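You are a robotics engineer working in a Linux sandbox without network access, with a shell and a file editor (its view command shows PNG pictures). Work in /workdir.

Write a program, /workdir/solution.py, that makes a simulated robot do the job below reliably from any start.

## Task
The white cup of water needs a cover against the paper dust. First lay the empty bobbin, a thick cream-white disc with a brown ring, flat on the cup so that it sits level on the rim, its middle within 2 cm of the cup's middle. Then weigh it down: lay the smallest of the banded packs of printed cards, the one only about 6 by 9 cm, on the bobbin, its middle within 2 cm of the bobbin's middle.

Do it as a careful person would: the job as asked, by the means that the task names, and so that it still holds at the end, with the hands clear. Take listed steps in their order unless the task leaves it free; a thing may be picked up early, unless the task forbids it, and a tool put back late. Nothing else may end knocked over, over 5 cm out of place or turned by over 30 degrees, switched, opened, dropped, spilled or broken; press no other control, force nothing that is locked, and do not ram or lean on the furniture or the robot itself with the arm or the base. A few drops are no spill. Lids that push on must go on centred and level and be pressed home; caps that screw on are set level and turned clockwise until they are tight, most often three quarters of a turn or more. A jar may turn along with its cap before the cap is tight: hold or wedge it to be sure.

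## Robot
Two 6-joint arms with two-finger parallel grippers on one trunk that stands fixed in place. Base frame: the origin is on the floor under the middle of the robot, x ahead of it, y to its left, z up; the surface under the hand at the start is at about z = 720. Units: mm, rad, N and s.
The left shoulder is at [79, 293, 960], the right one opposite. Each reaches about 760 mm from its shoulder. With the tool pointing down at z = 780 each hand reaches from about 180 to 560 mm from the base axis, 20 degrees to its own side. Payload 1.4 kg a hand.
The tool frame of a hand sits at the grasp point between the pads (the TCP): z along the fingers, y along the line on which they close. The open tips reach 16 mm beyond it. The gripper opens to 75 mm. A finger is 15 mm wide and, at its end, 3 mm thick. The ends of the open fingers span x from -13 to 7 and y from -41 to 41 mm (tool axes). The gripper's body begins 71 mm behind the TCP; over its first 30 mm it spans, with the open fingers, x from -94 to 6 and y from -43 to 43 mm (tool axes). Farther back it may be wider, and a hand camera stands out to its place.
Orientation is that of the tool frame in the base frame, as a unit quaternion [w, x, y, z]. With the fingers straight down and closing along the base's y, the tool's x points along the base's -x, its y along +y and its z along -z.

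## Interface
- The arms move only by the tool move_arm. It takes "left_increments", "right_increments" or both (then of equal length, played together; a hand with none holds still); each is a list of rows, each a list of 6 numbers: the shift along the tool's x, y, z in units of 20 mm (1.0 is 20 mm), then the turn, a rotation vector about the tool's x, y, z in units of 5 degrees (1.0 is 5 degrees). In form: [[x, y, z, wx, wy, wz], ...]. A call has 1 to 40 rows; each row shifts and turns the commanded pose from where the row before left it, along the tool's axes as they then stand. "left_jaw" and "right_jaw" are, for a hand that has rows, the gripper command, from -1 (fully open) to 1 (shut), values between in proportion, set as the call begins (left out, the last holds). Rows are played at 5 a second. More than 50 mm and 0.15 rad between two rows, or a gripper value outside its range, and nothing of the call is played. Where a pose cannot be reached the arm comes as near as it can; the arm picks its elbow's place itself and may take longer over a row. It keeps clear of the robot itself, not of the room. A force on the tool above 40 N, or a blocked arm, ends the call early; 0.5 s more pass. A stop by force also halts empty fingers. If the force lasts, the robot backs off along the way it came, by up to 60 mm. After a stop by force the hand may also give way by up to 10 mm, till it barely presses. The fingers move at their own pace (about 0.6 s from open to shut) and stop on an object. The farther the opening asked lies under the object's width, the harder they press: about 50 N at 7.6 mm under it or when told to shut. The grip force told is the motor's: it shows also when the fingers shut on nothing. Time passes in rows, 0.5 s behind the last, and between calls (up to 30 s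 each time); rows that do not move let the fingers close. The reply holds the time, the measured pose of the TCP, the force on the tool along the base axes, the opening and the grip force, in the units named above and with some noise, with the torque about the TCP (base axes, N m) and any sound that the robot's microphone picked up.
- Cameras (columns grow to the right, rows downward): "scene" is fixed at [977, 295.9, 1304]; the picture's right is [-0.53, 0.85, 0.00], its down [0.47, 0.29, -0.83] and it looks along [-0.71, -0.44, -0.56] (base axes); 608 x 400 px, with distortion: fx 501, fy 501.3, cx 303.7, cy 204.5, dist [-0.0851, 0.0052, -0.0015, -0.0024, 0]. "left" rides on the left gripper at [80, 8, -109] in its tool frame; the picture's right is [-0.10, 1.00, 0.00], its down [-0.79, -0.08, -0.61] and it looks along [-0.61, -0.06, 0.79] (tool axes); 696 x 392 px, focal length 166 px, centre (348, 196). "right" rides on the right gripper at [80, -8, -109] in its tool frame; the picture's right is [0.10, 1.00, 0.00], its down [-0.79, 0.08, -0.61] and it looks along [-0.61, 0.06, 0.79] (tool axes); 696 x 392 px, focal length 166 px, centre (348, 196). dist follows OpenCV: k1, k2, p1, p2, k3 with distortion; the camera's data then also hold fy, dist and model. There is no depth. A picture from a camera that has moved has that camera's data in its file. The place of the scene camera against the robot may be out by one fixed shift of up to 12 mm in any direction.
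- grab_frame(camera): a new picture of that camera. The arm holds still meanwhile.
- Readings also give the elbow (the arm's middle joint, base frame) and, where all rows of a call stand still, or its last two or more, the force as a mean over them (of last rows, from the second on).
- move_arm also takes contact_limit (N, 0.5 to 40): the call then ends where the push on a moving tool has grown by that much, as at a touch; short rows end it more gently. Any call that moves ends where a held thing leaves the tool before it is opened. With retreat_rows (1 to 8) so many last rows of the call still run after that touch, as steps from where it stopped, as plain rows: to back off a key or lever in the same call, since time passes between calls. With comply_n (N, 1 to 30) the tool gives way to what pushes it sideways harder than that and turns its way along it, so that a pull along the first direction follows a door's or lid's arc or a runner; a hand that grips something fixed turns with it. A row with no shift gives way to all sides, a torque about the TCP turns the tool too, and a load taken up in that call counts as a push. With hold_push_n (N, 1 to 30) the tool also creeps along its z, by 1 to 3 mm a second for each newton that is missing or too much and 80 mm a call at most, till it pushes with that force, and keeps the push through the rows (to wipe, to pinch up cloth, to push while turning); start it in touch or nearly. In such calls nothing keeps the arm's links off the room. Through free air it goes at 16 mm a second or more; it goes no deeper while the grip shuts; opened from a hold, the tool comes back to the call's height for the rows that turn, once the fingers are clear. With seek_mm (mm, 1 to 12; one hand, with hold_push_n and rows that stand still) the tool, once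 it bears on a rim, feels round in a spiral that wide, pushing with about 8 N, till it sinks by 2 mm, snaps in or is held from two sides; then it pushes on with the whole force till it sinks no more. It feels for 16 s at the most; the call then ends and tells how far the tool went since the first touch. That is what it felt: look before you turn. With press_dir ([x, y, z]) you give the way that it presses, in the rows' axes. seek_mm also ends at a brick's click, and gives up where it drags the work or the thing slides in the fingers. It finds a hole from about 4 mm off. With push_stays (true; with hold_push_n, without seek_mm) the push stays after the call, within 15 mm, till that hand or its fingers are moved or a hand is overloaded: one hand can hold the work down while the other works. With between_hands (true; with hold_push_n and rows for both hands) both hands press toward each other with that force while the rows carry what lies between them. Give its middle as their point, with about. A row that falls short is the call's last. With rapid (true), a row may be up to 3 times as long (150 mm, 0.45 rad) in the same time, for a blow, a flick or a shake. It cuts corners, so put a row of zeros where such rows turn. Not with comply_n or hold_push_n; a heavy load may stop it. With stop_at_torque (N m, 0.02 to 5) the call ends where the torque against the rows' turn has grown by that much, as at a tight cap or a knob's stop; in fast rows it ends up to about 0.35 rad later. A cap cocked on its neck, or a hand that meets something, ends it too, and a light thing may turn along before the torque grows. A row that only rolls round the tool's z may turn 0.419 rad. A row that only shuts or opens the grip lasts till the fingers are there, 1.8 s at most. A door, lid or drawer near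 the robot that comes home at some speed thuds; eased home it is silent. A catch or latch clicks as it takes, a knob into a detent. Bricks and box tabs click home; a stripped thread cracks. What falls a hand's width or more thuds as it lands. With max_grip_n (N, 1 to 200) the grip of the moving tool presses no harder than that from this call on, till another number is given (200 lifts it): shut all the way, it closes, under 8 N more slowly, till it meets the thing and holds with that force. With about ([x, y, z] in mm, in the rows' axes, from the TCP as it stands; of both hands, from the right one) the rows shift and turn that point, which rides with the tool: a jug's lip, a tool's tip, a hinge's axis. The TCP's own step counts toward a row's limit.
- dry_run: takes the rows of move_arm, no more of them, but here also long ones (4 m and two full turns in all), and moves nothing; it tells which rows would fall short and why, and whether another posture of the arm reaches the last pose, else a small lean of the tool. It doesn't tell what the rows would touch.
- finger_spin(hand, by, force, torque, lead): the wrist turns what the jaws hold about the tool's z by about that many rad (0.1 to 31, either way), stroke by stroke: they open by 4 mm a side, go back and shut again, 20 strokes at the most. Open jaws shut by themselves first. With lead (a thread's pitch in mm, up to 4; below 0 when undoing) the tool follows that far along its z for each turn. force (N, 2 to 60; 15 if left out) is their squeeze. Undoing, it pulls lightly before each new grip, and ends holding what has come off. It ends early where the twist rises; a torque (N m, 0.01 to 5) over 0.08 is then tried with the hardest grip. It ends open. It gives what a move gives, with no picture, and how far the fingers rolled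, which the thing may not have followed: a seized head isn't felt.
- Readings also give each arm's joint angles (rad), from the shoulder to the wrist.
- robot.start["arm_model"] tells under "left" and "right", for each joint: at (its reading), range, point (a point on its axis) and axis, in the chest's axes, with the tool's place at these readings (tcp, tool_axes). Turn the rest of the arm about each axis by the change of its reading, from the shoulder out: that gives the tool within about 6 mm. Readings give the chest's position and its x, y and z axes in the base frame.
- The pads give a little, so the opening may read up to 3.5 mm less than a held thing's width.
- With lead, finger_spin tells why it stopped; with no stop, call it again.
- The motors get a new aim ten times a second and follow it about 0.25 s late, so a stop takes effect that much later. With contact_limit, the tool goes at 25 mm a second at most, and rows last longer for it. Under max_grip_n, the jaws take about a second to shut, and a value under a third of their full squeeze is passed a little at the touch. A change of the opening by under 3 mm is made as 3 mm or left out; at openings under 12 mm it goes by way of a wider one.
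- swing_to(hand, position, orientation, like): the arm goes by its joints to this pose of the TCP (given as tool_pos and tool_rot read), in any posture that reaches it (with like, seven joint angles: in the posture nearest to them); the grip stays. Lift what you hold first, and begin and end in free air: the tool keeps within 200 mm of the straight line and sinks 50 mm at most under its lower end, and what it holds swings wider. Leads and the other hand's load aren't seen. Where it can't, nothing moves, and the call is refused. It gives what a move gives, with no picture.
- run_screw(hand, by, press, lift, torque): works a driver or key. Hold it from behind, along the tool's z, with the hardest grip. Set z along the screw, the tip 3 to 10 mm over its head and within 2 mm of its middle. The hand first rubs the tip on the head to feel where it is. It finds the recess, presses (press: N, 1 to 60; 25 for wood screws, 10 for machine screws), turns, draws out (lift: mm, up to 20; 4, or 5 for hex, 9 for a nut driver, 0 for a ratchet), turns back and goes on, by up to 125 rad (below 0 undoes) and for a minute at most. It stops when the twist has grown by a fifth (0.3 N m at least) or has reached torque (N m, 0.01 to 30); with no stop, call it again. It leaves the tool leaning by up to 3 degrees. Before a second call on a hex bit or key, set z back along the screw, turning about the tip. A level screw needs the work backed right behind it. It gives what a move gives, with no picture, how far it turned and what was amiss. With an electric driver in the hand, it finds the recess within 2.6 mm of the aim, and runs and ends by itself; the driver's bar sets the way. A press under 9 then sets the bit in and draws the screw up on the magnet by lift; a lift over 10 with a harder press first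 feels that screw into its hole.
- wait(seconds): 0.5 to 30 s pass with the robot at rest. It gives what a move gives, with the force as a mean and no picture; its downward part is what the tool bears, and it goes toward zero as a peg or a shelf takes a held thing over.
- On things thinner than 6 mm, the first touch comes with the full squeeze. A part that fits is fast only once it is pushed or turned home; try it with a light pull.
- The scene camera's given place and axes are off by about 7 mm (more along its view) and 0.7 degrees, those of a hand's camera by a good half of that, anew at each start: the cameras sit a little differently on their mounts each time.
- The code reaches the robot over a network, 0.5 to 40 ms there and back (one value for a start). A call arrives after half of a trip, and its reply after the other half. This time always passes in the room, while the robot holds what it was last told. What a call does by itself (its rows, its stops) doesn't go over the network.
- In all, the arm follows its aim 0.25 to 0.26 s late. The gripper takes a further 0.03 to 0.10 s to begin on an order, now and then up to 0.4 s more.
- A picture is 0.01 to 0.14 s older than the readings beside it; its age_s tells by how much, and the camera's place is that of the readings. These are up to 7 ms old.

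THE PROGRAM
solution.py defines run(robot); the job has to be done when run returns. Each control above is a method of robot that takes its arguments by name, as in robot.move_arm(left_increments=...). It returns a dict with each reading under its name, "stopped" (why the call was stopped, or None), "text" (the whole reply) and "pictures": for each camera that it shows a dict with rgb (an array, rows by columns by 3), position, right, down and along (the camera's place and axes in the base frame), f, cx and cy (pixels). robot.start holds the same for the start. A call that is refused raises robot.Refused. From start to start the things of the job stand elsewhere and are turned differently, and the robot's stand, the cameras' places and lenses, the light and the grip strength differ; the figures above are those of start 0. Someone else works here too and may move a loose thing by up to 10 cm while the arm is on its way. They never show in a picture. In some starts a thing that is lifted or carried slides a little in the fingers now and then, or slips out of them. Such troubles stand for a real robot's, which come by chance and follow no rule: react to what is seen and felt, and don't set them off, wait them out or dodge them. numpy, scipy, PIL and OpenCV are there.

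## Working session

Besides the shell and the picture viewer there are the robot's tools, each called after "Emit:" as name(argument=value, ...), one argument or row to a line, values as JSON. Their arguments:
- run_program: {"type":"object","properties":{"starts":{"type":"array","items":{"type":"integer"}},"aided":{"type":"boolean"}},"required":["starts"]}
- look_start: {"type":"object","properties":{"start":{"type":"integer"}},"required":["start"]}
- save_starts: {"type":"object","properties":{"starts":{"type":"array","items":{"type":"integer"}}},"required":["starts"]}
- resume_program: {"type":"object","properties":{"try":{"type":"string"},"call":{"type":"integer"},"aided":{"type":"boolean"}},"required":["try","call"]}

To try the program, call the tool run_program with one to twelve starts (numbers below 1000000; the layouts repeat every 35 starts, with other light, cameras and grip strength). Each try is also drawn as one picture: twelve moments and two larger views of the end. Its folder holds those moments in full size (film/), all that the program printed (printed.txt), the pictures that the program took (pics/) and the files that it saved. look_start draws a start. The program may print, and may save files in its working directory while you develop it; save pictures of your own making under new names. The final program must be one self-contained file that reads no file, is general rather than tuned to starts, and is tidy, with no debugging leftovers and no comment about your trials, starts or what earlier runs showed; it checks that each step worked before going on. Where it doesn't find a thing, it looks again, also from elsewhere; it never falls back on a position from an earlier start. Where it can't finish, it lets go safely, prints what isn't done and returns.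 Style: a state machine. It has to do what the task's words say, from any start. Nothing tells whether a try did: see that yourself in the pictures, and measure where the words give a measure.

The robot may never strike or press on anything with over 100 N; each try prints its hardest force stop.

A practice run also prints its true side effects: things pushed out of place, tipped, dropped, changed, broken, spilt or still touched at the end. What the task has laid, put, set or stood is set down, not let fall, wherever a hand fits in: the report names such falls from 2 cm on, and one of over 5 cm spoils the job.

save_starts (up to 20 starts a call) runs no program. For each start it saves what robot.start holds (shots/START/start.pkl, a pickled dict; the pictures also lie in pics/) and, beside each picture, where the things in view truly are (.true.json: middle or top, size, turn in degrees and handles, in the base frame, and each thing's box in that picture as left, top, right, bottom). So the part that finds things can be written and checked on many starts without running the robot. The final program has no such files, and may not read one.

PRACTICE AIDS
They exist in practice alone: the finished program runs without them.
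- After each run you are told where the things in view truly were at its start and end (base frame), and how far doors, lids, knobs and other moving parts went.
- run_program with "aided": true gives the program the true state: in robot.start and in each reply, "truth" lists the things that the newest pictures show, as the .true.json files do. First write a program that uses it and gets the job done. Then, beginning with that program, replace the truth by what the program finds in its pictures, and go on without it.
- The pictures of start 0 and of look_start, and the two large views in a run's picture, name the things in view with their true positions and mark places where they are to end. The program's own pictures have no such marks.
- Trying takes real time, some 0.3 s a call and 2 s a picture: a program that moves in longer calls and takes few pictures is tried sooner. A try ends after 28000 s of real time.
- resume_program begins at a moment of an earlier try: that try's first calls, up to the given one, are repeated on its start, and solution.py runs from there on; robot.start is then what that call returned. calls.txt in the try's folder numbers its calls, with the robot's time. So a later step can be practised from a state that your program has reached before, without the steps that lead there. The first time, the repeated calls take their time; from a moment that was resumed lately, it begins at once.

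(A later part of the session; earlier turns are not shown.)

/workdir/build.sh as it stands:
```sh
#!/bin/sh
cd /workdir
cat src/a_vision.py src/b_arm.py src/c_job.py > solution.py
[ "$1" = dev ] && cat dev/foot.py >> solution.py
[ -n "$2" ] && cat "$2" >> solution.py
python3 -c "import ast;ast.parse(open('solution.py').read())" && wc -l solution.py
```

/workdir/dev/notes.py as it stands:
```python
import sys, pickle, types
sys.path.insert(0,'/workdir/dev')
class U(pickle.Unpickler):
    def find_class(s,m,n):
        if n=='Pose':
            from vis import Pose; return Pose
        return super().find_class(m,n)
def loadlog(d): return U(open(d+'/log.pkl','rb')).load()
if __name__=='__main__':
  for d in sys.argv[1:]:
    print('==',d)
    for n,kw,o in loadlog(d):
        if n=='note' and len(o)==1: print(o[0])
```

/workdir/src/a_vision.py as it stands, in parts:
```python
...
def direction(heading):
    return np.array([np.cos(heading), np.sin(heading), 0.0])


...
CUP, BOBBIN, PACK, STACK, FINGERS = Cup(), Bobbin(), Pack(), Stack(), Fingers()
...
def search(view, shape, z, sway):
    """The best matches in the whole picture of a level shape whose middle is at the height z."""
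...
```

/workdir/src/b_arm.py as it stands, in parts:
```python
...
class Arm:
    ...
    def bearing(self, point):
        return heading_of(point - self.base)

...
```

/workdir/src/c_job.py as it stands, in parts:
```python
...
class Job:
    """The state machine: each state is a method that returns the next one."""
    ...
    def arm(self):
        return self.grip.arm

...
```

```bash
cd /workdir/dev; python3 notes.py ../runs/015_start27 | grep -E "^#|!!|in hand|picture" | cut -c1-150 | sed -n 20,120p
```

```text
  -- picture 9 left call 33 E[393  58 733] t0 W[610 160 758] t0 S[547 300 735] t0
  -- picture 10 left call 37 E[393  58 733] t0 W[610 160 758] t0 S[547 300 735] t0
# grasp call 37
# lift call 38
  -- picture 11 left call 41 E[393  59 758] t0 W[610 160 758] t0 S[547 300 735] t0
     in hand [4.9 0.3 6.9] pitch 32.7 open 67.8 12.2
# carry call 41
# aim call 43
  -- picture 12 left call 44 E[576  68 868] t0 W[610 160 758] t0 S[547 300 735] t0
     in hand [4.3 0.3 7.7] pitch 32.9 open 67.8 12.7
  -- picture 13 left call 49 E[611 159 863] t2 W[610 160 758] t0 S[547 300 735] t0
     in hand [4.  0.3 8. ] pitch 33.1 open 67.8 12.5
  -- picture 14 left call 55 E[610 163 832] t2 W[610 160 758] t0 S[547 300 735] t0
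     in hand [4.7 0.2 8.6] pitch 30.2 open 67.8 12.4
  -- picture 15 left call 57 E[609 164 820] t0 W[610 160 758] t0 S[547 300 735] t0
     in hand [5.7 0.2 7.4] pitch 29.5 open 67.8 12.5
# lay call 57
# inspect call 69
  -- picture 16 left call 70 E[612 159 808] t0 W[610 160 758] t0 S[547 300 735] t0
# survey call 71
  -- picture 17 scene call 72 E[612 159 808] t0 W[610 160 758] t0 S[547 300 735] t0
# plan call 72
# approach call 72
  -- picture 18 left call 75 E[612 159 808] t0 W[610 160 758] t0 S[547 300 735] t0
# reach_in call 75
  -- picture 19 left call 77 E[612 159 808] t0 W[610 160 758] t0 S[547 300 735] t0
  -- picture 20 left call 82 E[612 159 808] t0 W[610 160 758] t0 S[547 300 735] t0
  -- picture 21 left call 88 E[612 159 808] t0 W[610 160 758] t0 S[547 300 735] t0
# grasp call 88
# lift call 89
  -- picture 22 left call 93 E[612 159 808] t0 W[610 160 758] t0 S[546 300 759] t1
     in hand [1.  0.2 8.4] pitch 33.1 open 59.5 45.0
# carry call 93
!! noted stopped in row 8 (left hand): the held thing left the tool; the commanded pose is now the measured one
# recover call 94
# survey call 99
  -- picture 23 scene call 100 E[612 159 808] t0 W[610 160 758] t0 S[549 299 735] t0
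# plan call 100
# approach call 100
  -- picture 24 left call 103 E[612 159 808] t0 W[610 160 758] t0 S[549 299 735] t0
# reach_in call 103
  -- picture 25 left call 105 E[612 159 808] t0 W[610 160 758] t0 S[549 299 735] t0
  -- picture 26 left call 109 E[612 159 808] t0 W[610 160 758] t0 S[549 299 735] t0
  -- picture 27 left call 115 E[612 159 808] t0 W[610 160 758] t0 S[549 299 735] t0
# grasp call 115
# lift call 116
  -- picture 28 left call 120 E[612 159 808] t0 W[610 160 758] t0 S[550 298 759] t1
     in hand [0.1 0.2 6.7] pitch 33.8 open 59.5 45.8
# carry call 120
!! noted stopped in row 6 (left hand): the held thing left the tool; the commanded pose is now the measured one
# recover call 121
# survey call 126
  -- picture 29 scene call 127 E[612 159 808] t0 W[610 160 758] t0 S[551 298 735] t0
# plan call 127
# approach call 127
  -- picture 30 left call 130 E[612 159 808] t0 W[610 160 758] t0 S[551 298 735] t0
# reach_in call 130
  -- picture 31 left call 132 E[612 159 808] t0 W[610 160 758] t0 S[551 298 735] t0
  -- picture 32 left call 136 E[612 159 808] t0 W[610 160 758] t0 S[551 298 735] t0
  -- picture 33 left call 142 E[612 159 808] t0 W[610 160 758] t0 S[551 298 735] t0
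# grasp call 142
# lift call 143
  -- picture 34 left call 149 E[612 159 808] t0 W[610 160 758] t0 S[550 299 758] t1
     in hand [-1.2 -0.   6.5] pitch 33.3 open 59.5 45.1
# carry call 149
!! noted stopped in row 12 (left hand): the held thing left the tool; the commanded pose is now the measured one
# recover call 150
# survey call 155
  -- picture 35 scene call 156 E[612 159 808] t0 W[610 160 758] t0 S[549 299 735] t0
# plan call 156
# approach call 156
  -- picture 36 left call 159 E[612 159 808] t0 W[610 160 758] t0 S[549 299 735] t0
# reach_in call 159
  -- picture 37 left call 161 E[612 159 808] t0 W[610 160 758] t0 S[549 299 735] t0
  -- picture 38 left call 165 E[612 159 808] t0 W[610 160 758] t0 S[549 299 735] t0
  -- picture 39 left call 171 E[612 159 808] t0 W[610 160 758] t0 S[549 299 735] t0
# grasp call 171
# lift call 172
  -- picture 40 left call 176 E[612 159 808] t0 W[610 160 758] t0 S[547 298 759] t1
     in hand [-0.8  0.2  6.9] pitch 33.4 open 59.5 45.3
# carry call 176
# aim call 178
  -- picture 41 left call 179 E[612 159 808] t0 W[610 160 758] t0 S[623 253 886] t1
     in hand [-0.9  0.1  7. ] pitch 33.3 open 59.5 45.4
  -- picture 42 left call 181 E[612 159 808] t0 W[610 160 758] t0 S[612 162 881] t1
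     in hand [ 1.7  0.3 11.4] pitch 31.5 open 59.5 44.8
  -- picture 43 left call 183 E[612 159 808] t0 W[610 160 758] t0 S[609 161 857] t1
     in hand [ 1.7  0.3 11.2] pitch 31.4 open 59.5 44.6
  -- picture 44 left call 185 E[612 159 808] t0 W[610 160 758] t0 S[606 161 853] t1
     in hand [ 1.7  0.3 11.2] pitch 31.4 open 59.5 45.5
# lay call 185
# inspect call 196
  -- picture 45 left call 197 E[612 159 808] t0 W[610 160 758] t0 S[606 160 836] t0
# survey call 198
  -- picture 46 scene call 199 E[612 159 808] t0 W[610 160 758] t0 S[606 160 836] t0
# finish call 199
```

```bash
cd /workdir/dev; cat > t19.py <<'E'
"""tipping margins at the end of each run"""
import glob,sys,numpy as np
from notes import loadlog
np.set_printoptions(precision=1,suppress=True,linewidth=200)
rows=[]
for d in sorted(sum([glob.glob('../runs/'+a+'_*') for a in sys.argv[1:]],[])):
    try: L=loadlog(d)
    except Exception: continue
    T={}; tilts=[]
    for n,kw,o in L:
        if n=='grab_frame':
            for t in o.get('truth',[]):
                T[t['name'][:5] if abs(t['centre'][1])<600 else 'x']=t
    if not all(k in T for k in('empty','wetti','small')): continue
    b,c,p=[np.array(T[k]['centre'],float) for k in('empty','wetti','small')]
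    if p[2]<800: continue
    dv=(b-c)[:2]; dd=max(np.linalg.norm(dv),0.3); u=dv/dd
    chord=dd/2-14.3/dd; along=(p-c)[:2]@u
    rows.append((along-chord,d[8:],dv,(p-b)[:2],T['empty']['tilt'],b[2],p[2]))
for r in sorted(rows,key=lambda r:r[0])[:12]: print('%.1f'%r[0],*r[1:])
print(len(rows)); print(T['empty']); print(T['wetti'])
E
python3 t19.py 00? 01?
```

```text
Traceback (most recent call last):
  File "/workdir/dev/t19.py", line 10, in <module>
    for n,kw,o in L:
        ^^^^^^
ValueError: too many values to unpack (expected 3)
```

View /workdir/runs/015_start17/film.png

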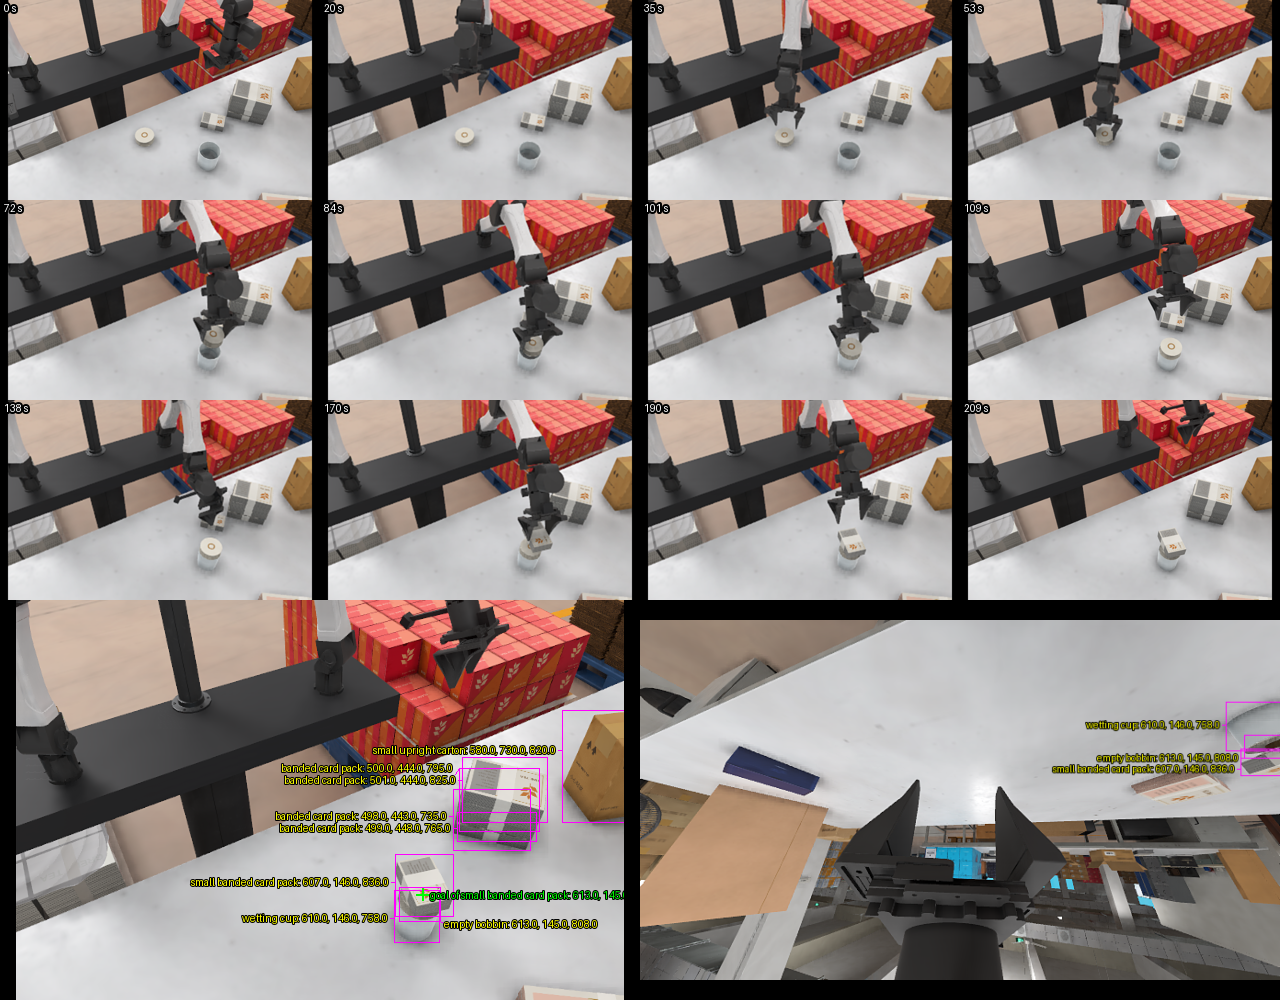

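```bash
cd /workdir/dev; python3 t19.py 008 009 010 011 012 013 015
```

```text
-2.7 013_start22 [3. 0.] [-9. -3.] 0 808.0 836.0
0.1 015_start17 [ 3. -1.] [-6.  1.] 0 808.0 836.0
0.3 011_start21 [-7. -3.] [5. 2.] 0 808.0 836.0
0.5 011_start2 [-3. -3.] [5. 2.] 0 808.0 836.0
1.1 013_start25 [3. 2.] [-3. -4.] 0 808.0 836.0
1.7 015_start27 [ 2. -1.] [-6.  1.] 0 808.0 836.0
2.2 013_start32 [2. 0.] [-6. -2.] 0 808.0 836.0
2.3 013_start24 [3. 0.] [-4. -1.] 0 808.0 836.0
2.4 012_start8 [-15.  -2.] [6. 1.] 0 808.0 836.0
2.6 010_start15 [10.  2.] [-4.  0.] 0 808.0 836.0
2.6 011_start15 [ 6. -1.] [-3. -1.] 0 808.0 836.0
2.6 013_start8 [4. 1.] [-3.  0.] 0 808.0 836.0
56
{'name': 'empty bobbin', 'centre': [652.0, -215.0, 808.0], 'size': [72.0, 72.0, 26.0], 'yaw': -68.0, 'tilt': 0, 'foot_top_z': [795.0, 821.0]}
{'name': 'wetting cup', 'centre': [652.0, -215.0, 758.0], 'size': [74.0, 72.0, 75.0], 'yaw': -132.0, 'tilt': 0, 'foot_top_z': [720.0, 795.0]}
```

```bash
cd /workdir; cat > dev/bias.py <<'E'


# ======================= experiment: deliberate offsets =======================
_goal = Job.goal.fget
KS = {652: 7, 715: 10, 610: 13, 560: 10, 419: 16, 415: 13}


def goal(self):
    g = _goal(self)
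    if self.spot is not None or self.grip is None or self.setbacks_seen():
        return g
    u = direction(self.arm.bearing(g))
    if self.shape is BOBBIN:
        return g + 3 * u
    cup = [t for t in self.robot.start["truth"] if t["name"].startswith("wetti")][0]
    return g - KS.get(int(cup["centre"][0]), 10) * u


Job.goal = property(goal)
Job.setbacks_seen = lambda self: self.shape is PACK and getattr(self, "inspected", 0) >= 2
_inspect = Job.inspect


def inspect(self):
    self.inspected = getattr(self, "inspected", 0) + 1
    return _inspect(self)


Job.inspect = inspect
E
./build.sh dev dev/bias.py
```

```text
1341 solution.py
```

Emit:
run_program(
  starts=[8,5,17,31,10,28],
  aided=true,
)

```text
start 8: the program ran to its end; ended at 264 s after 118 calls; force stops 0; side effects: none; picture: runs/016_start8/film.png
truly, at the start (base frame, mm): empty bobbin middle [436.0, -76.0, 733.0], turned -37.0 degrees; wetting cup middle [652.0, -215.0, 758.0], turned -132.0 degrees; small banded card pack middle [586.0, 59.0, 735.0], turned -138.0 degrees; banded card pack middle [546.0, 218.0, 825.0], turned -142.0 degrees; banded card pack middle [545.0, 218.0, 795.0], turned -141.0 degrees; banded card pack middle [544.0, 222.0, 765.0], turned -140.0 degrees; banded card pack middle [543.0, 217.0, 735.0], turned -139.0 degrees
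truly, at the end (base frame, mm): empty bobbin middle [659.0, -213.0, 808.0], turned -51.0 degrees; wetting cup middle [652.0, -215.0, 758.0], turned -132.0 degrees; small banded card pack middle [652.0, -214.0, 836.0], turned -173.0 degrees; banded card pack middle [546.0, 218.0, 825.0], turned -142.0 degrees; banded card pack middle [545.0, 218.0, 795.0], turned -141.0 degrees; small upright carton middle [580.0, 680.0, 820.0], turned -110.0 degrees; banded card pack middle [544.0, 222.0, 765.0], turned -140.0 degrees; banded card pack middle [543.0, 217.0, 735.0], turned -139.0 degrees
Setback: the bobbin is no longer where it was.
Done.

start 5: the program ran to its end; ended at 1912 s after 614 calls; force stops 0; side effects: core doesn't lie flat; picture: runs/016_start5/film.png
truly, at the start (base frame, mm): empty bobbin middle [471.0, -72.0, 733.0], turned 99.0 degrees; wetting cup middle [715.0, -75.0, 758.0], turned -172.0 degrees; small banded card pack middle [589.0, 108.0, 735.0], turned -138.0 degrees; banded card pack middle [501.0, 280.0, 825.0], turned -142.0 degrees; banded card pack middle [500.0, 280.0, 795.0], turned -141.0 degrees; banded card pack middle [499.0, 284.0, 765.0], turned -140.0 degrees; banded card pack middle [498.0, 279.0, 735.0], turned -139.0 degrees
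truly, at the end (base frame, mm): empty bobbin middle [716.0, -75.0, 811.0], turned 89.0 degrees; wetting cup middle [715.0, -75.0, 758.0], turned -172.0 degrees; small banded card pack middle [591.0, -70.0, 735.0], turned -1.0 degrees; banded card pack middle [501.0, 280.0, 825.0], turned -142.0 degrees; banded card pack middle [500.0, 280.0, 795.0], turned -141.0 degrees; banded card pack middle [499.0, 284.0, 765.0], turned -140.0 degrees; banded card pack middle [498.0, 279.0, 735.0], turned -139.0 degrees; small upright carton middle [580.0, 680.0, 820.0], turned -110.0 degrees
Setback: the pack does not lie where it was laid.
Setback: not every thing was found.
Setback: not every thing was found.
Setback: the bobbin is not to be seen from the hand.
Setback: not every thing was found.
Setback: not every thing was found.
Setback: not every thing was found.
Setback: not every thing was found.
Setback: not every thing was found.
Setback: the bobbin is not to be seen from the hand.
Setback: not every thing was found.
Setback: not every thing was found.
Setback: not every thing was found.
Setback: the bobbin is not to be seen from the hand.
Setback: not every thing was found.
Setback: not every thing was found.
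Setback: the bobbin is not to be seen from the hand.
Setback: not every thing was found.
Setback: the bobbin is not to be seen from the hand.
Setback: not every thing was found.
Not done: the pack on the bobbin

start 17: the program ran to its end; ended at 247 s after 112 calls; force stops 0; side effects: none; picture: runs/016_start17/film.png
truly, at the start (base frame, mm): empty bobbin middle [408.0, 5.0, 733.0], turned 41.0 degrees; wetting cup middle [610.0, 146.0, 758.0], turned -90.0 degrees; small banded card pack middle [479.0, 276.0, 735.0], turned -138.0 degrees; banded card pack middle [501.0, 444.0, 825.0], turned -142.0 degrees; banded card pack middle [500.0, 444.0, 795.0], turned -141.0 degrees; banded card pack middle [499.0, 448.0, 765.0], turned -140.0 degrees; banded card pack middle [498.0, 443.0, 735.0], turned -139.0 degrees
truly, at the end (base frame, mm): empty bobbin middle [617.0, 144.0, 808.0], turned 57.0 degrees; wetting cup middle [610.0, 146.0, 758.0], turned -90.0 degrees; small banded card pack middle [607.0, 147.0, 836.0], turned 162.0 degrees; banded card pack middle [501.0, 444.0, 825.0], turned -142.0 degrees; banded card pack middle [500.0, 444.0, 795.0], turned -141.0 degrees; banded card pack middle [499.0, 448.0, 765.0], turned -140.0 degrees; banded card pack middle [498.0, 443.0, 735.0], turned -139.0 degrees; small upright carton middle [580.0, 730.0, 820.0], turned -110.0 degrees
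Setback: the bobbin is no longer where it was.
Done.

start 31: the program ran to its end; ended at 273 s after 118 calls; force stops 0; side effects: none; picture: runs/016_start31/film.png
truly, at the start (base frame, mm): empty bobbin middle [347.0, -45.0, 733.0], turned -98.0 degrees; wetting cup middle [560.0, 86.0, 758.0], turned -90.0 degrees; small banded card pack middle [448.0, 213.0, 735.0], turned -138.0 degrees; banded card pack middle [451.0, 384.0, 825.0], turned -142.0 degrees; banded card pack middle [450.0, 384.0, 795.0], turned -141.0 degrees; banded card pack middle [449.0, 388.0, 765.0], turned -140.0 degrees; banded card pack middle [448.0, 383.0, 735.0], turned -139.0 degrees
truly, at the end (base frame, mm): empty bobbin middle [567.0, 86.0, 808.0], turned -64.0 degrees; wetting cup middle [560.0, 86.0, 758.0], turned -90.0 degrees; small banded card pack middle [562.0, 83.0, 836.0], turned -148.0 degrees; banded card pack middle [451.0, 384.0, 825.0], turned -142.0 degrees; banded card pack middle [450.0, 384.0, 795.0], turned -141.0 degrees; banded card pack middle [449.0, 388.0, 765.0], turned -140.0 degrees; banded card pack middle [448.0, 383.0, 735.0], turned -139.0 degrees; small upright carton middle [530.0, 680.0, 820.0], turned -110.0 degrees
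Setback: the bobbin is no longer where it was.
Done.

start 10: the program ran to its end; ended at 4047 s after 525 calls; force stops 0; side effects: core doesn't lie flat; picture: runs/016_start10/film.png
truly, at the start (base frame, mm): empty bobbin middle [306.0, -110.0, 733.0], turned -90.0 degrees; wetting cup middle [419.0, -80.0, 758.0], turned 14.0 degrees; small banded card pack middle [367.0, 54.0, 735.0], turned -138.0 degrees; banded card pack middle [367.0, 218.0, 825.0], turned -142.0 degrees; banded card pack middle [366.0, 218.0, 795.0], turned -141.0 degrees; banded card pack middle [365.0, 222.0, 765.0], turned -140.0 degrees; banded card pack middle [364.0, 217.0, 735.0], turned -139.0 degrees
truly, at the end (base frame, mm): empty bobbin middle [421.0, -79.0, 813.0], turned -97.0 degrees; wetting cup middle [420.0, -79.0, 758.0], turned 14.0 degrees; small banded card pack middle [309.0, -107.0, 765.0], turned -139.0 degrees; banded card pack middle [367.0, 218.0, 825.0], turned -142.0 degrees; banded card pack middle [366.0, 218.0, 795.0], turned -141.0 degrees; banded card pack middle [365.0, 222.0, 765.0], turned -140.0 degrees; banded card pack middle [364.0, 217.0, 735.0], turned -139.0 degrees
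Setback: the bobbin is no longer where it was.
Setback: the pack does not lie where it was laid.
Setback: the pack is no longer where it was.
Setback: the pack is not to be seen from the hand.
Setback: the pack is no longer where it was.
Setback: the pack is not to be seen from the hand.
Setback: the pack is no longer where it was.
Setback: the pack is not to be seen from the hand.
Setback: the pack is not to be seen from the hand.
Setback: the pack is no longer where it was.
Setback: the pack is no longer where it was.
Setback: the pack is no longer where it was.
Setback: the pack is not to be seen from the hand.
Setback: the pack is no longer where it was.
Setback: the pack is not to be seen from the hand.
Setback: the pack is not to be seen from the hand.
Setback: the pack is no longer where it was.
Setback: the pack is not to be seen from the hand.
Setback: the pack is no longer where it was.
Setback: the pack is no longer where it was.
Not done: the pack on the bobbin

start 28: the program ran to its end; ended at 670 s after 306 calls; force stops 0; side effects: none; picture: runs/016_start28/film.png
truly, at the start (base frame, mm): empty bobbin middle [296.0, -110.0, 733.0], turned -90.0 degrees; wetting cup middle [415.0, -103.0, 758.0], turned -33.0 degrees; small banded card pack middle [364.0, 62.0, 735.0], turned -138.0 degrees; banded card pack middle [357.0, 218.0, 825.0], turned -142.0 degrees; banded card pack middle [356.0, 218.0, 795.0], turned -141.0 degrees; banded card pack middle [355.0, 222.0, 765.0], turned -140.0 degrees; banded card pack middle [354.0, 217.0, 735.0], turned -139.0 degrees
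truly, at the end (base frame, mm): empty bobbin middle [422.0, -110.0, 808.0], turned -64.0 degrees; wetting cup middle [415.0, -103.0, 758.0], turned -33.0 degrees; small banded card pack middle [410.0, -116.0, 836.0], turned -151.0 degrees; banded card pack middle [357.0, 218.0, 825.0], turned -142.0 degrees; banded card pack middle [356.0, 218.0, 795.0], turned -141.0 degrees; banded card pack middle [355.0, 222.0, 765.0], turned -140.0 degrees; banded card pack middle [354.0, 217.0, 735.0], turned -139.0 degrees
Setback: the pack has slid down in the fingers.
Setback: stopped in row 10 (right hand): the held thing left the tool; the commanded pose is now the measured one.
Setback: the pack is no longer where it was.
Setback: the bobbin is no longer where it was.
Setback: the bobbin is no longer where it was.
Setback: the bobbin is no longer where it was.
Setback: the bobbin is no longer where it was.
Setback: the bobbin is no longer where it was.
Setback: the bobbin is no longer where it was.
Setback: the bobbin is no longer where it was.
Setback: the bobbin is no longer where it was.
Setback: stopped in row 5 (right hand): the held thing left the tool; the commanded pose is now the measured one.
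Setback: the pack has slid down in the fingers.
Done.
```

```bash
cd /workdir; ./build.sh dev; ls runs | tail -7; cd dev; for s in 5 10; do echo "== $s"; python3 notes.py ../runs/016_start$s | grep -E "^#|!!|picture|lower" | cut -c1-210 | awk '/# lay/{n++} n>=2{print; k++} k>14{exit}'; done
```

```text
1312 solution.py
015_start8
016_start10
016_start17
016_start28
016_start31
016_start5
016_start8
== 5
# lay call 83
   lower (gap,lag,fz) 8.0/-13.6/-1 3.2/-15.9/-0 3.4/-13.2/-0 3.2/-10.9/0 3.8/-7.8/0 1.1/-8.0/-1
   lower miss [-0.8 -0.3 -1.1] slack 34
# inspect call 92
  -- picture 23 right call 93
!! noted the pack does not lie where it was laid
# recover call 93
# survey call 95
  -- picture 24 scene call 96
  -- picture 25 scene call 98
  -- picture 26 right call 100
  -- picture 27 right call 102
  -- picture 28 left call 105
  -- picture 29 left call 107
!! noted not every thing was found
== 10
# lay call 106
   lower (gap,lag,fz) 1.2/-3.4/1 -0.8/-2.9/1 -3.5/-3.1/1
   lower miss [-1.2  0.2  3.5] slack 264
# inspect call 112
  -- picture 27 right call 113 E[421 -79 813] t47 W[420 -79 758] t0 S[ 309 -107  765] t90
!! noted the pack does not lie where it was laid
# recover call 113
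# survey call 115
  -- picture 28 scene call 116 E[421 -79 813] t47 W[420 -79 758] t0 S[ 309 -107  765] t90
  -- picture 29 scene call 118 E[421 -79 813] t47 W[420 -79 758] t0 S[ 309 -107  765] t90
  -- picture 30 right call 120 E[421 -79 813] t47 W[420 -79 758] t0 S[ 309 -107  765] t90
  -- picture 31 right call 122 E[421 -79 813] t47 W[420 -79 758] t0 S[ 309 -107  765] t90
  -- picture 32 left call 125 E[421 -79 813] t47 W[420 -79 758] t0 S[ 309 -107  765] t90
  -- picture 33 left call 127 E[421 -79 813] t47 W[420 -79 758] t0 S[ 309 -107  765] t90
# plan call 128
```

```bash
cd /workdir/dev; python3 notes.py ../runs/016_start28 | cut -c1-150 | awk '/no longer/{n++} n>=1 && /# aim/{on=1} on{print; k++} k>60{exit}'
```

```text
# aim call 145
  -- picture 34 right call 146 E[ 418 -107  808] t0 W[ 415 -103  758] t0 S[353 -40 883] t2
     fit pack q0.84 [352.4 -40.7 883.7] d [ 0.1  0.1 -0. ] lean [ 0.8 -1.2] held
     in hand [ 0.7 -0.1  7. ] pitch 22.0 open 59.4 45.7
     fit bobbin q0.82 [ 415.9 -109.5  808.8] d [-4.2  1.3  1.4] lean [-0.2 -0.1] doubt 35.0
  -- picture 35 right call 148 E[ 418 -107  808] t0 W[ 415 -103  758] t0 S[ 401 -113  882] t3
     fit pack q0.81 [ 402.4 -114.2  881.8] d [ 0.2  0.  -3.4] lean [-1.   2.1] held
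     in hand [ 1.8 -0.2 10.2] pitch 19.3 open 59.4 45.2
     fit bobbin q0.83 [ 418.8 -108.3  808.1] d [ 2.8  1.4 -1. ] lean [-1.3  1.9] doubt 15.0
  -- picture 36 right call 154 E[ 418 -107  808] t0 W[ 415 -103  758] t0 S[ 405 -114  859] t3
     fit pack q0.75 [ 405.7 -115.9  858. ] d [-0.  -0.1  0.2] lean [-0.4  0.9] held
     in hand [ 1.8 -0.3 10. ] pitch 19.0 open 59.4 45.1
     fit bobbin q0.00 [ 416.  -110.3  807.4] d [0. 0. 0.] lean [-0.  0.] doubt 6.0
!! noted the bobbin is no longer where it was
   follow 2 miss [ 0.   0.8 -0.3] lag [-5.5 -1.  -8.8] slack 150
# carry call 156
# aim call 157
  -- picture 37 right call 158 E[ 418 -107  808] t0 W[ 415 -103  758] t0 S[ 434 -202  883] t4
     fit pack q0.77 [ 434.7 -202.9  881.9] d [-0.   0.1 -4.2] lean [-0.3  1.3] held
     in hand [ 3.  -0.1 14. ] pitch 16.7 open 59.4 45.0
     fit bobbin q0.83 [ 419.9 -106.9  803.5] d [ 3.9  3.4 -3.9] lean [ 0.9 -1.8] doubt 35.0
  -- picture 38 right call 160 E[ 418 -107  808] t0 W[ 415 -103  758] t0 S[ 414 -116  886] t2
     fit pack q0.78 [ 413.8 -115.6  886.1] d [-0.  -0.1  0. ] lean [-0.6  1.2] held
     in hand [ 3.1 -0.3 13.9] pitch 16.7 open 59.4 44.9
     fit bobbin q0.82 [ 418.1 -106.3  806.4] d [-4.8 -0.7  1.8] lean [-1.   0.9] doubt 15.0
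  -- picture 39 right call 165 E[ 418 -107  808] t0 W[ 415 -103  758] t0 S[ 406 -116  853] t4
     fit pack q0.83 [ 405.  -115.4  851.8] d [ 0.1  0.1 -6.3] lean [-1.   2.5] held
     in hand [ 4.8 -0.2 20. ] pitch 14.0 open 59.4 45.0
     fit bobbin q0.00 [ 416.6 -108.   806.1] d [0. 0. 0.] lean [-0.  0.] doubt 6.0
!! noted the bobbin is no longer where it was
   follow 3 miss [-0.7 -1.7 -1.8] lag [-3.6 -1.1 -7.4] slack 130
# carry call 168
# aim call 169
  -- picture 40 right call 170 E[ 418 -107  808] t0 W[ 415 -103  758] t0 S[351 -37 890] t2
     fit pack q0.87 [350.  -38.5 890.2] d [-0.   0.  -0.1] lean [ 0.1 -0.1] held
     in hand [ 4.8 -0.2 20.1] pitch 14.1 open 59.4 44.7
     fit bobbin q0.84 [ 415.2 -113.4  809.1] d [-1.4 -5.4  3. ] lean [ 1.2 -0.4] doubt 35.0
  -- picture 41 right call 172 E[ 418 -107  808] t0 W[ 415 -103  758] t0 S[ 401 -112  890] t1
     fit pack q0.80 [ 401.4 -113.6  889.2] d [ 0.1 -0.   0. ] lean [-0.  -0.1] held
     in hand [ 4.8 -0.2 20.1] pitch 14.0 open 59.4 44.6
     fit bobbin q0.85 [ 413.2 -109.3  813.3] d [-2.7  1.9  5.3] lean [ 0.2 -0.4] doubt 15.0
  -- picture 42 right call 177 E[ 418 -107  808] t0 W[ 415 -103  758] t0 S[ 401 -114  866] t1
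     fit pack q0.82 [ 401.8 -115.6  865.2] d [ 0. -0.  0.] lean [-0.2  0.1] held
     in hand [ 4.8 -0.2 20.1] pitch 14.0 open 59.4 44.5
     fit bobbin q0.00 [ 413.8 -109.   813.4] d [0. 0. 0.] lean [ 0. -0.] doubt 6.0
!! noted the bobbin is no longer where it was
   follow 2 miss [-0.2  0.3  1.2] lag [-3.8  0.  -8.1] slack 111
# carry call 179
# aim call 180
  -- picture 43 right call 181 E[ 418 -107  808] t0 W[ 415 -103  758] t0 S[ 432 -200  894] t1
     fit pack q0.73 [ 433.  -201.2  893.4] d [-0.   0.1  0.4] lean [ 0.1 -0.5] held
     in hand [ 4.6 -0.1 19.7] pitch 13.5 open 59.4 45.3
     fit bobbin q0.87 [ 422.  -106.7  804.6] d [ 8.2  2.3 -8.8] lean [ 0.1 -0. ] doubt 35.0
  -- picture 44 right call 186 E[ 418 -107  808] t0 W[ 415 -103  758] t0 S[ 412 -113  885] t2
     fit pack q0.80 [ 411.6 -113.2  884.7] d [ 0.2  0.  -2.4] lean [-0.8  1.9] held
     in hand [ 5.  -0.2 22. ] pitch 11.9 open 59.4 44.6
     fit bobbin q0.80 [ 418.9 -105.5  803. ] d [-3.1  1.1 -1.7] lean [-0.8  0.4] doubt 15.0
  -- picture 45 right call 191 E[ 418 -107  808] t0 W[ 415 -103  758] t0 S[ 407 -113  855] t1
     fit pack q0.84 [ 406.3 -113.   855.2] d [ 0.   0.  -0.2] lean [-0.   0.1] held
     in hand [ 5.  -0.2 22.2] pitch 12.1 open 59.4 44.8
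     fit bobbin q0.00 [ 418.2 -107.   802.9] d [0. 0. 0.] lean [-0.  0.] doubt 6.0
```

```bash
cd /workdir/dev; python3 notes.py ../runs/016_start5 | cut -c1-170 | awk '/# inspect/{n++} n>=1{print; k++} k>52{exit}' | grep -v "follow"; echo; python3 notes.py ../runs/016_start10 | cut -c1-170 | awk '/# aim/{n++} n>=2{print; k++} k>22{exit}'
```

```text
# inspect call 46
  -- picture 12 right call 47 E[724 -76 808] t0 W[715 -75 758] t0 S[589 108 735] t0
     fit bobbin q0.64 [723.2 -71.8 820.5] d [-0.  -1.1 -4.6] lean [-0.   0.3] doubt 12.0
     fit cup q0.79 [719.8 -68.9 767.3] d [ 2.6  0.7 -3.2] lean [0.2 0.3] doubt 12.0
# survey call 48
  -- picture 13 scene call 49 E[724 -76 808] t0 W[715 -75 758] t0 S[589 108 735] t0
     search cup z758 q0.36 [717.9 -75.8 761.3]
     search bobbin z733 q0.29 [ 702.6 -118.5  742.7]
     search bobbin z808 q0.85 [724.2 -81.4 804.1]
     search pack z735 q0.72 [587.7 104.2 739.9]
     search stack z780 q0.76 [496.2 274.6 785. ]
# plan call 49
   grip pack right h43 t55.5 o4 cost 15.6 spot None twist [ 0.3  2.7 -0.3] mount q0.63
# approach call 49
  -- picture 14 right call 52 E[724 -76 808] t0 W[715 -75 758] t0 S[589 108 735] t0
     fit pack q0.87 [587.2 115.2 747.1] d [ 2.  12.3 12.1] lean [-0.4  0.3] doubt 35.0
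     fit stack q0.62 [492.9 284.4 792. ] d [-1.  -1.5  0.4] lean [ 0.3 -0.7] doubt 30.0
   grip pack right h43 t55.5 o4 cost 16.2 spot None twist [ 0.3  3.2 -0.4] mount q0.67
# reach_in call 52
  -- picture 15 right call 54 E[724 -76 808] t0 W[715 -75 758] t0 S[589 108 735] t0
     fit pack q0.80 [586.  116.3 748.4] d [-0.4  2.   1.9] lean [-0.1  0.1] doubt 12.0
  -- picture 16 right call 58 E[724 -76 808] t0 W[715 -75 758] t0 S[589 108 735] t0
     fit pack q0.73 [585.9 116.8 748.2] d [ 0.1  0.7 -0.1] lean [ 0.1 -0.2] doubt 6.0
  -- picture 17 right call 64 E[724 -76 808] t0 W[715 -75 758] t0 S[589 108 735] t0
     fit pack q0.83 [586.8 116.  749.3] d [ 0.7 -0.8  1. ] lean [ 0.1 -0. ] doubt 6.0
# grasp call 64
# lift call 65
  -- picture 18 right call 70 E[724 -76 808] t0 W[715 -75 758] t0 S[590 108 760] t0
     fit pack q0.74 [587.9 117.1 776.4] d [-0.1  0.1 -0.4] lean [0.1 0. ] held
     in hand [ 3.6  0.1 12.7] pitch 55.4 open 59.5 44.0
# carry call 70
# aim call 72
  -- picture 19 right call 73 E[724 -76 808] t0 W[715 -75 758] t0 S[675  15 885] t1
     fit pack q0.75 [675.2  17.1 898.3] d [-0.1 -0.1  0.5] lean [ 0.1 -0.4] held
     in hand [ 3.3  0.  12.2] pitch 54.7 open 59.5 44.8
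     fit bobbin q0.77 [725.4 -74.9 820.3] d [-1.3 -7.1  0.7] lean [0.1 0. ] doubt 35.0
  -- picture 20 right call 75 E[724 -76 808] t0 W[715 -75 758] t0 S[714 -77 883] t1
     fit pack q0.76 [715.5 -76.8 895.3] d [ 0.2 -0.  -0.4] lean [ 0.  -1.1] held
     in hand [ 3.5 -0.1 12.6] pitch 55.3 open 59.5 44.7
     fit bobbin q0.65 [724.8 -75.8 820.3] d [-0.6 -1.   0.1] lean [-0.4 -0.1] doubt 15.0
  -- picture 21 right call 78 E[724 -76 808] t0 W[715 -75 758] t0 S[714 -82 852] t1
     fit pack q0.66 [714.8 -80.5 865. ] d [ 0.1  0.  -0.5] lean [ 0.5 -1.1] held
     in hand [ 3.9 -0.1 12.9] pitch 55.8 open 59.5 44.9
     fit bobbin q0.67 [724.9 -74.7 821.2] d [-0.   1.7  0.9] lean [0.5 0.1] doubt 6.0
  -- picture 22 right call 83 E[724 -76 808] t0 W[715 -75 758] t0 S[716 -82 847] t0
     fit pack q0.71 [715.6 -78.4 859.7] d [ 0.1  0.  -0.2] lean [-0.2 -0.8] held
     in hand [ 4.  -0.1 13.2] pitch 56.0 open 59.5 44.6
     fit bobbin q0.79 [723.1 -72.6 821. ] d [-1.6  1.6 -0.2] lean [0.  0.1] doubt 4.0
# lay call 83
   lower (gap,lag,fz) 8.0/-13.6/-1 3.2/-15.9/-0 3.4/-13.2/-0 3.2/-10.9/0 3.8/-7.8/0 1.1/-8.0/-1

# aim call 94
  -- picture 23 right call 95 E[425 -76 808] t0 W[420 -79 758] t0 S[343  -9 881] t2
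     fit pack q0.62 [344.   -2.5 888.3] d [0.  0.1 0.1] lean [ 1.  -0.7] held
     in hand [-2.8 -0.1 11.1] pitch 42.1 open 59.5 44.1
     fit bobbin q0.75 [429.4 -67.7 814.9] d [ 9.  -0.2  1.8] lean [0.  0.4] doubt 35.0
  -- picture 24 right call 97 E[425 -76 808] t0 W[420 -79 758] t0 S[407 -81 883] t1
     fit pack q0.77 [408.7 -77.  888.4] d [-0.1 -0.  -0. ] lean [ 0.3 -0.8] held
     in hand [-2.7 -0.1 11. ] pitch 42.2 open 59.5 44.4
     fit bobbin q0.78 [427.2 -71.2 812.3] d [-1.6 -3.6 -2. ] lean [-1.5  2.2] doubt 15.0
  -- picture 25 right call 103 E[425 -76 808] t0 W[420 -79 758] t0 S[410 -87 857] t3
     fit pack q0.70 [410.9 -81.  855. ] d [ 0.4  0.1 -6.9] lean [ 4.9 -7.9] held
     in hand [ 1.6 -0.2 16.4] pitch 51.6 open 59.5 44.8
     fit bobbin q0.73 [423.6 -70.9 811.9] d [-0.5  2.5  0.8] lean [0.1 0.4] doubt 6.0
  -- picture 26 right call 106 E[425 -76 808] t0 W[420 -79 758] t0 S[407 -88 849] t3
     fit pack q0.65 [408.2 -81.9 847.7] d [ 0.2 -0.   0.5] lean [ 4.5 -7.8] held
     in hand [ 1.1 -0.3 16.1] pitch 50.9 open 59.5 44.6
     fit bobbin q0.77 [422.3 -71.4 812.9] d [-0.9 -0.6  1.1] lean [ 0.2 -0.3] doubt 4.0
# lay call 106
   lower (gap,lag,fz) 1.2/-3.4/1 -0.8/-2.9/1 -3.5/-3.1/1
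   lower miss [-1.2  0.2  3.5] slack 264
# inspect call 112
  -- picture 27 right call 113 E[421 -79 813] t47 W[420 -79 758] t0 S[ 309 -107  765] t90
     fit pack q0.17 [410.5 -82.1 826.7] d [  1.8  -1.2 -14.6] lean [ 0.2 -1.5] doubt 12.0Traceback (most recent call last):
  File "/workdir/dev/notes.py", line 13, in <module>
    if n=='note' and len(o)==1: print(o[0])
                                ~~~~~^^^^^^
BrokenPipeError: [Errno 32] Broken pipe
```

View /workdir/runs/016_start5/film.png

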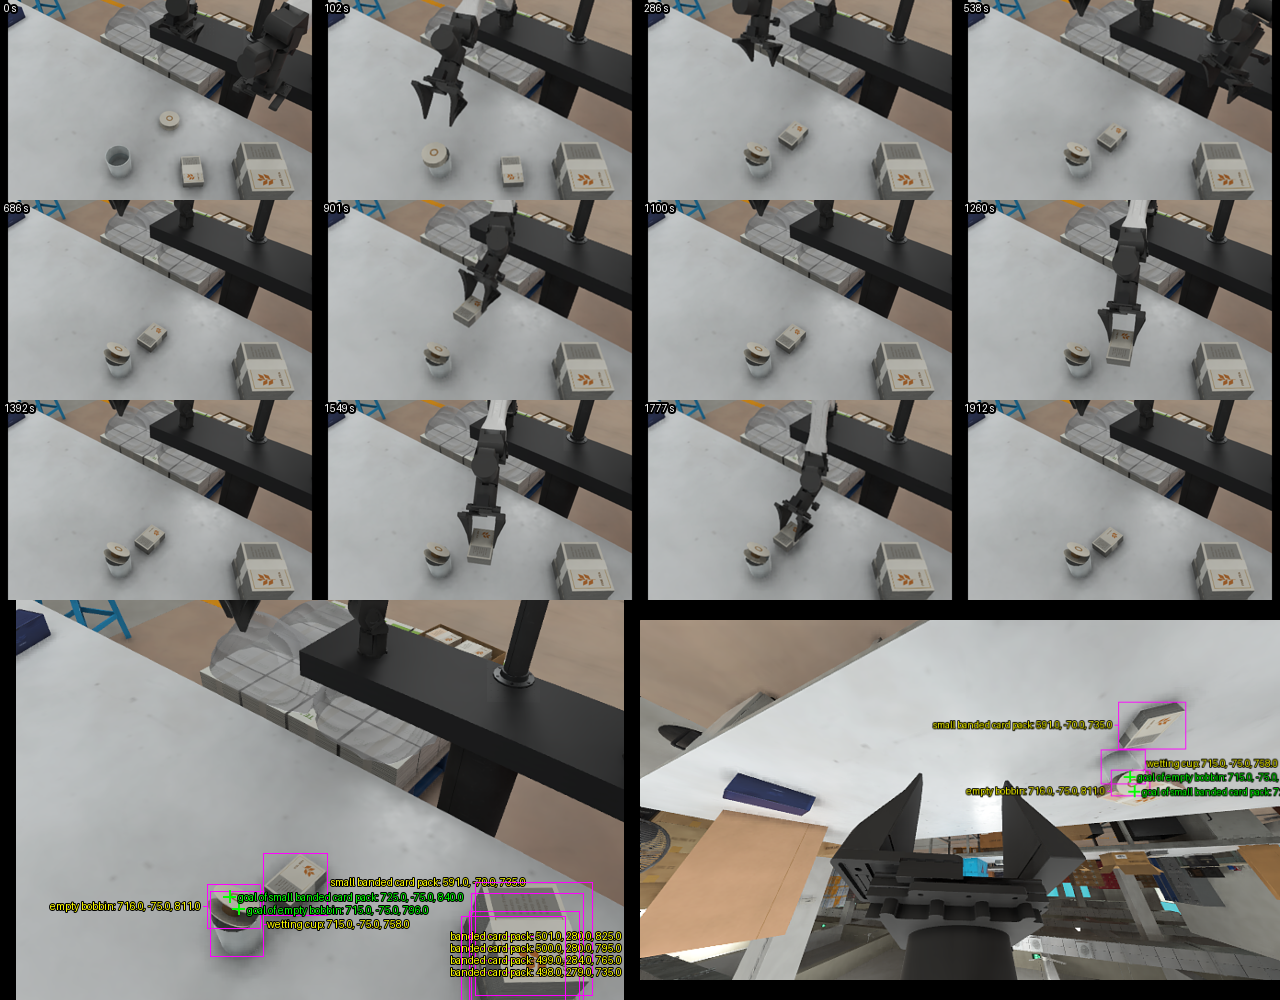

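```bash
cd /workdir/dev; cat > t20.py <<'E'
"""pack placement: measurement error, believed miss, true end offset; bobbin offset estimates"""
import glob,sys,re,numpy as np
from notes import loadlog
np.set_printoptions(precision=1,suppress=True,linewidth=200,formatter={'float':lambda x:'%5.1f'%x})
KEY={'pack':'small','bobbin':'empty','cup':'wetti'}
E=[];D=[]
for d in sorted(sum([glob.glob('../runs/'+a+'_*') for a in sys.argv[1:]],[])):
    L=loadlog(d); state=None; last={}; miss=None; out={}
    for n,kw,o in L:
        if n=='note' and o[0].startswith('# '):
            state=o[0].split()[1]
            if state=='inspect': ins={}
        if n=='note' and 'lower miss' in o[0]: miss=np.array([float(x) for x in re.search(r'\[(.*)\]',o[0]).group(1).split()])
        if n!='fit' or o['name'] not in KEY: continue
        if state=='aim': last[o['name']]=o
        if state=='inspect':
            ins[o['name']]=o
            if o['name']=='cup' and 'empty' in o['truth'] and 'wetti' in o['truth']:
                T={k:np.array(o['truth'][v]['centre'],float) for k,v in KEY.items() if v in o['truth']}
                cam=o['cam'][0]; u=T['cup']-cam; u[2]=0; u/=np.linalg.norm(u); A=np.array([u,np.cross([0,0,1],u)])
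                b,c=ins['bobbin']['pose'][0],o['pose'][0]
                if 'pack' not in ins:
                    c2=cam+(c-cam)*(b[2]-50.5-cam[2])/(c[2]-cam[2])
                    out['d']=(A@(T['bobbin']-T['cup']),A@(b-c),A@(b-c2),np.degrees(np.arctan2(cam[2]-c[2],np.linalg.norm((cam-c)[:2]))))
                elif 'pack' in T and 'small' in last['pack']['truth']:
                    lp,lb=last['pack'],last['bobbin']; tr=np.array(lp['truth']['small']['centre'])-lb['truth']['empty']['centre']
                    out['e']=(A@(lp['pose'][0]-lb['pose'][0]-tr),A@-miss,A@(T['pack']-T['bobbin']),lp['pose'][0][2]-lb['pose'][0][2]-tr[2])
    if len(out)==2:
        t,m1,m2,el=out['d']; me,be,e,dz=out['e']; D.append(np.r_[t,m1-t,m2-t]); E.append(np.r_[me,be,e,e-be+me])
        print(d[8:].ljust(12),'d',t,'err raw',m1-t,'slid',m2-t,'%3.0f'%el,'| meas err',me,'believed',be,'true',e)
for X in(D,E): X=np.array(X); print(X.mean(0),X.std(0))
E
python3 t20.py 013 015
```

```text
013_start13  d [-10.0   2.1] err raw [ -2.1  -1.0] slid [ -0.4  -1.0]  27 | meas err [  3.6  -0.3] believed [ -2.4   0.4] true [ -2.8   1.2]
013_start15  d [ 10.7   0.9] err raw [ -6.3   0.5] slid [ -0.6   0.5]  27 | meas err [ -1.5   0.5] believed [  8.0   0.3] true [  2.2   0.4]
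013_start19  d [  4.1  -0.6] err raw [-11.6  -0.1] slid [-14.9  -0.1]  38 | meas err [ -2.1  -0.4] believed [  3.1   0.1] true [  4.5   0.4]
013_start22  d [  3.0  -0.4] err raw [ -9.8   0.8] slid [-10.2   0.8]  41 | meas err [  7.2   0.7] believed [ -1.6  -0.6] true [ -9.3  -1.7]
013_start23  d [  3.8  -1.1] err raw [-11.4  -0.0] slid [-12.9  -0.0]  33 | meas err [ -1.6  -0.5] believed [  4.8  -0.8] true [  4.1  -0.1]
013_start24  d [  1.9  -0.5] err raw [  1.1  -0.3] slid [ -0.3  -0.2]  41 | meas err [  7.2   0.1] believed [  0.7   0.8] true [ -4.1   0.0]
013_start25  d [  4.5  -0.3] err raw [  3.0  -0.1] slid [ -0.1  -0.1]  42 | meas err [  9.1   0.0] believed [  2.8  -1.3] true [ -4.6  -2.0]
013_start29  d [  1.0  -0.2] err raw [-11.1   0.5] slid [-10.3   0.5]  41 | meas err [  6.6  -0.2] believed [  0.7   0.1] true [ -3.9   0.7]
013_start32  d [  2.8  -1.2] err raw [  3.0  -0.6] slid [  0.2  -0.6]  42 | meas err [  7.3  -0.3] believed [ -0.1   0.3] true [ -6.3   0.3]
013_start33  d [  5.0  -1.0] err raw [  2.0   0.0] slid [  0.2   0.1]  43 | meas err [ -1.1   0.3] believed [  4.7  -1.0] true [  4.8   1.3]
013_start5   d [  4.1  -0.5] err raw [ -8.7   0.2] slid [ -8.0   0.2]  29 | meas err [ -0.7  -0.0] believed [  2.7   0.8] true [  2.6   1.1]
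013_start8   d [  0.2   1.0] err raw [ -4.7  -2.0] slid [ -4.3  -2.0]  43 | meas err [  2.5   0.7] believed [  2.9  -0.1] true [ -2.9   0.7]
015_start10  d [  2.8   0.3] err raw [-16.3  -0.1] slid [-20.1  -0.1]  37 | meas err [  0.5   0.3] believed [  6.8  -0.7] true [  5.0   0.2]
015_start13  d [  4.9   1.2] err raw [ -8.8  -0.4] slid [ -8.5  -0.4]  24 | meas err [ -1.0  -0.0] believed [  3.4   0.0] true [  0.9  -0.4]
015_start15  d [  4.1  -0.2] err raw [ -5.9  -0.7] slid [ -4.7  -0.7]  27 | meas err [ -0.6   0.7] believed [  1.5   0.7] true [  2.2   0.4]
015_start17  d [  2.2  -0.3] err raw [ -1.9   0.2] slid [ -0.3   0.2]  40 | meas err [  7.2  -0.4] believed [  1.7  -0.6] true [ -6.0  -0.9]
015_start25  d [  3.6  -0.5] err raw [ -2.3   0.5] slid [  1.0   0.5]  37 | meas err [  1.4   0.3] believed [  3.6   0.4] true [ -0.9   0.5]
015_start27  d [  2.2  -0.4] err raw [ -1.7   0.2] slid [ -0.8   0.2]  40 | meas err [  8.0   0.1] believed [  1.0  -1.0] true [ -6.0  -0.7]
015_start28  d [  2.6   1.7] err raw [ -2.4  -1.0] slid [ -1.3  -0.9]  44 | meas err [ -2.9  -0.5] believed [  3.7  -0.3] true [  4.1   0.9]
015_start30  d [  1.2   0.7] err raw [ -4.6  -0.0] slid [ -5.5  -0.0]  33 | meas err [  1.5   0.8] believed [  2.4   0.5] true [  1.9  -0.6]
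015_start31  d [  2.7  -0.9] err raw [ -0.8   1.4] slid [  1.6   1.4]  40 | meas err [  2.2  -0.2] believed [  2.0   0.3] true [  0.7   0.8]
015_start5   d [  3.5   0.8] err raw [ -9.5  -0.3] slid [ -8.3  -0.3]  31 | meas err [ -1.1   0.2] believed [  0.9   0.7] true [  2.2   0.2]
015_start7   d [  4.0  -1.5] err raw [ -0.7   1.8] slid [  1.3   1.7]  39 | meas err [  2.2  -0.7] believed [ -0.2  -1.0] true [ -3.1  -0.3]
015_start8   d [  0.0   0.0] err raw [ -3.6  -0.2] slid [ -6.9  -0.2]  38 | meas err [  1.1   0.1] believed [  1.8   0.7] true [  1.0  -0.2]
[  2.7  -0.0  -4.8  -0.0  -4.7  -0.0] [  3.3   0.9   5.1   0.8   5.7   0.7]
[  2.3   0.1   2.3  -0.1  -0.6   0.1  -0.6   0.2] [  3.7   0.4   2.3   0.6   4.1   0.8   2.3   0.8]
```

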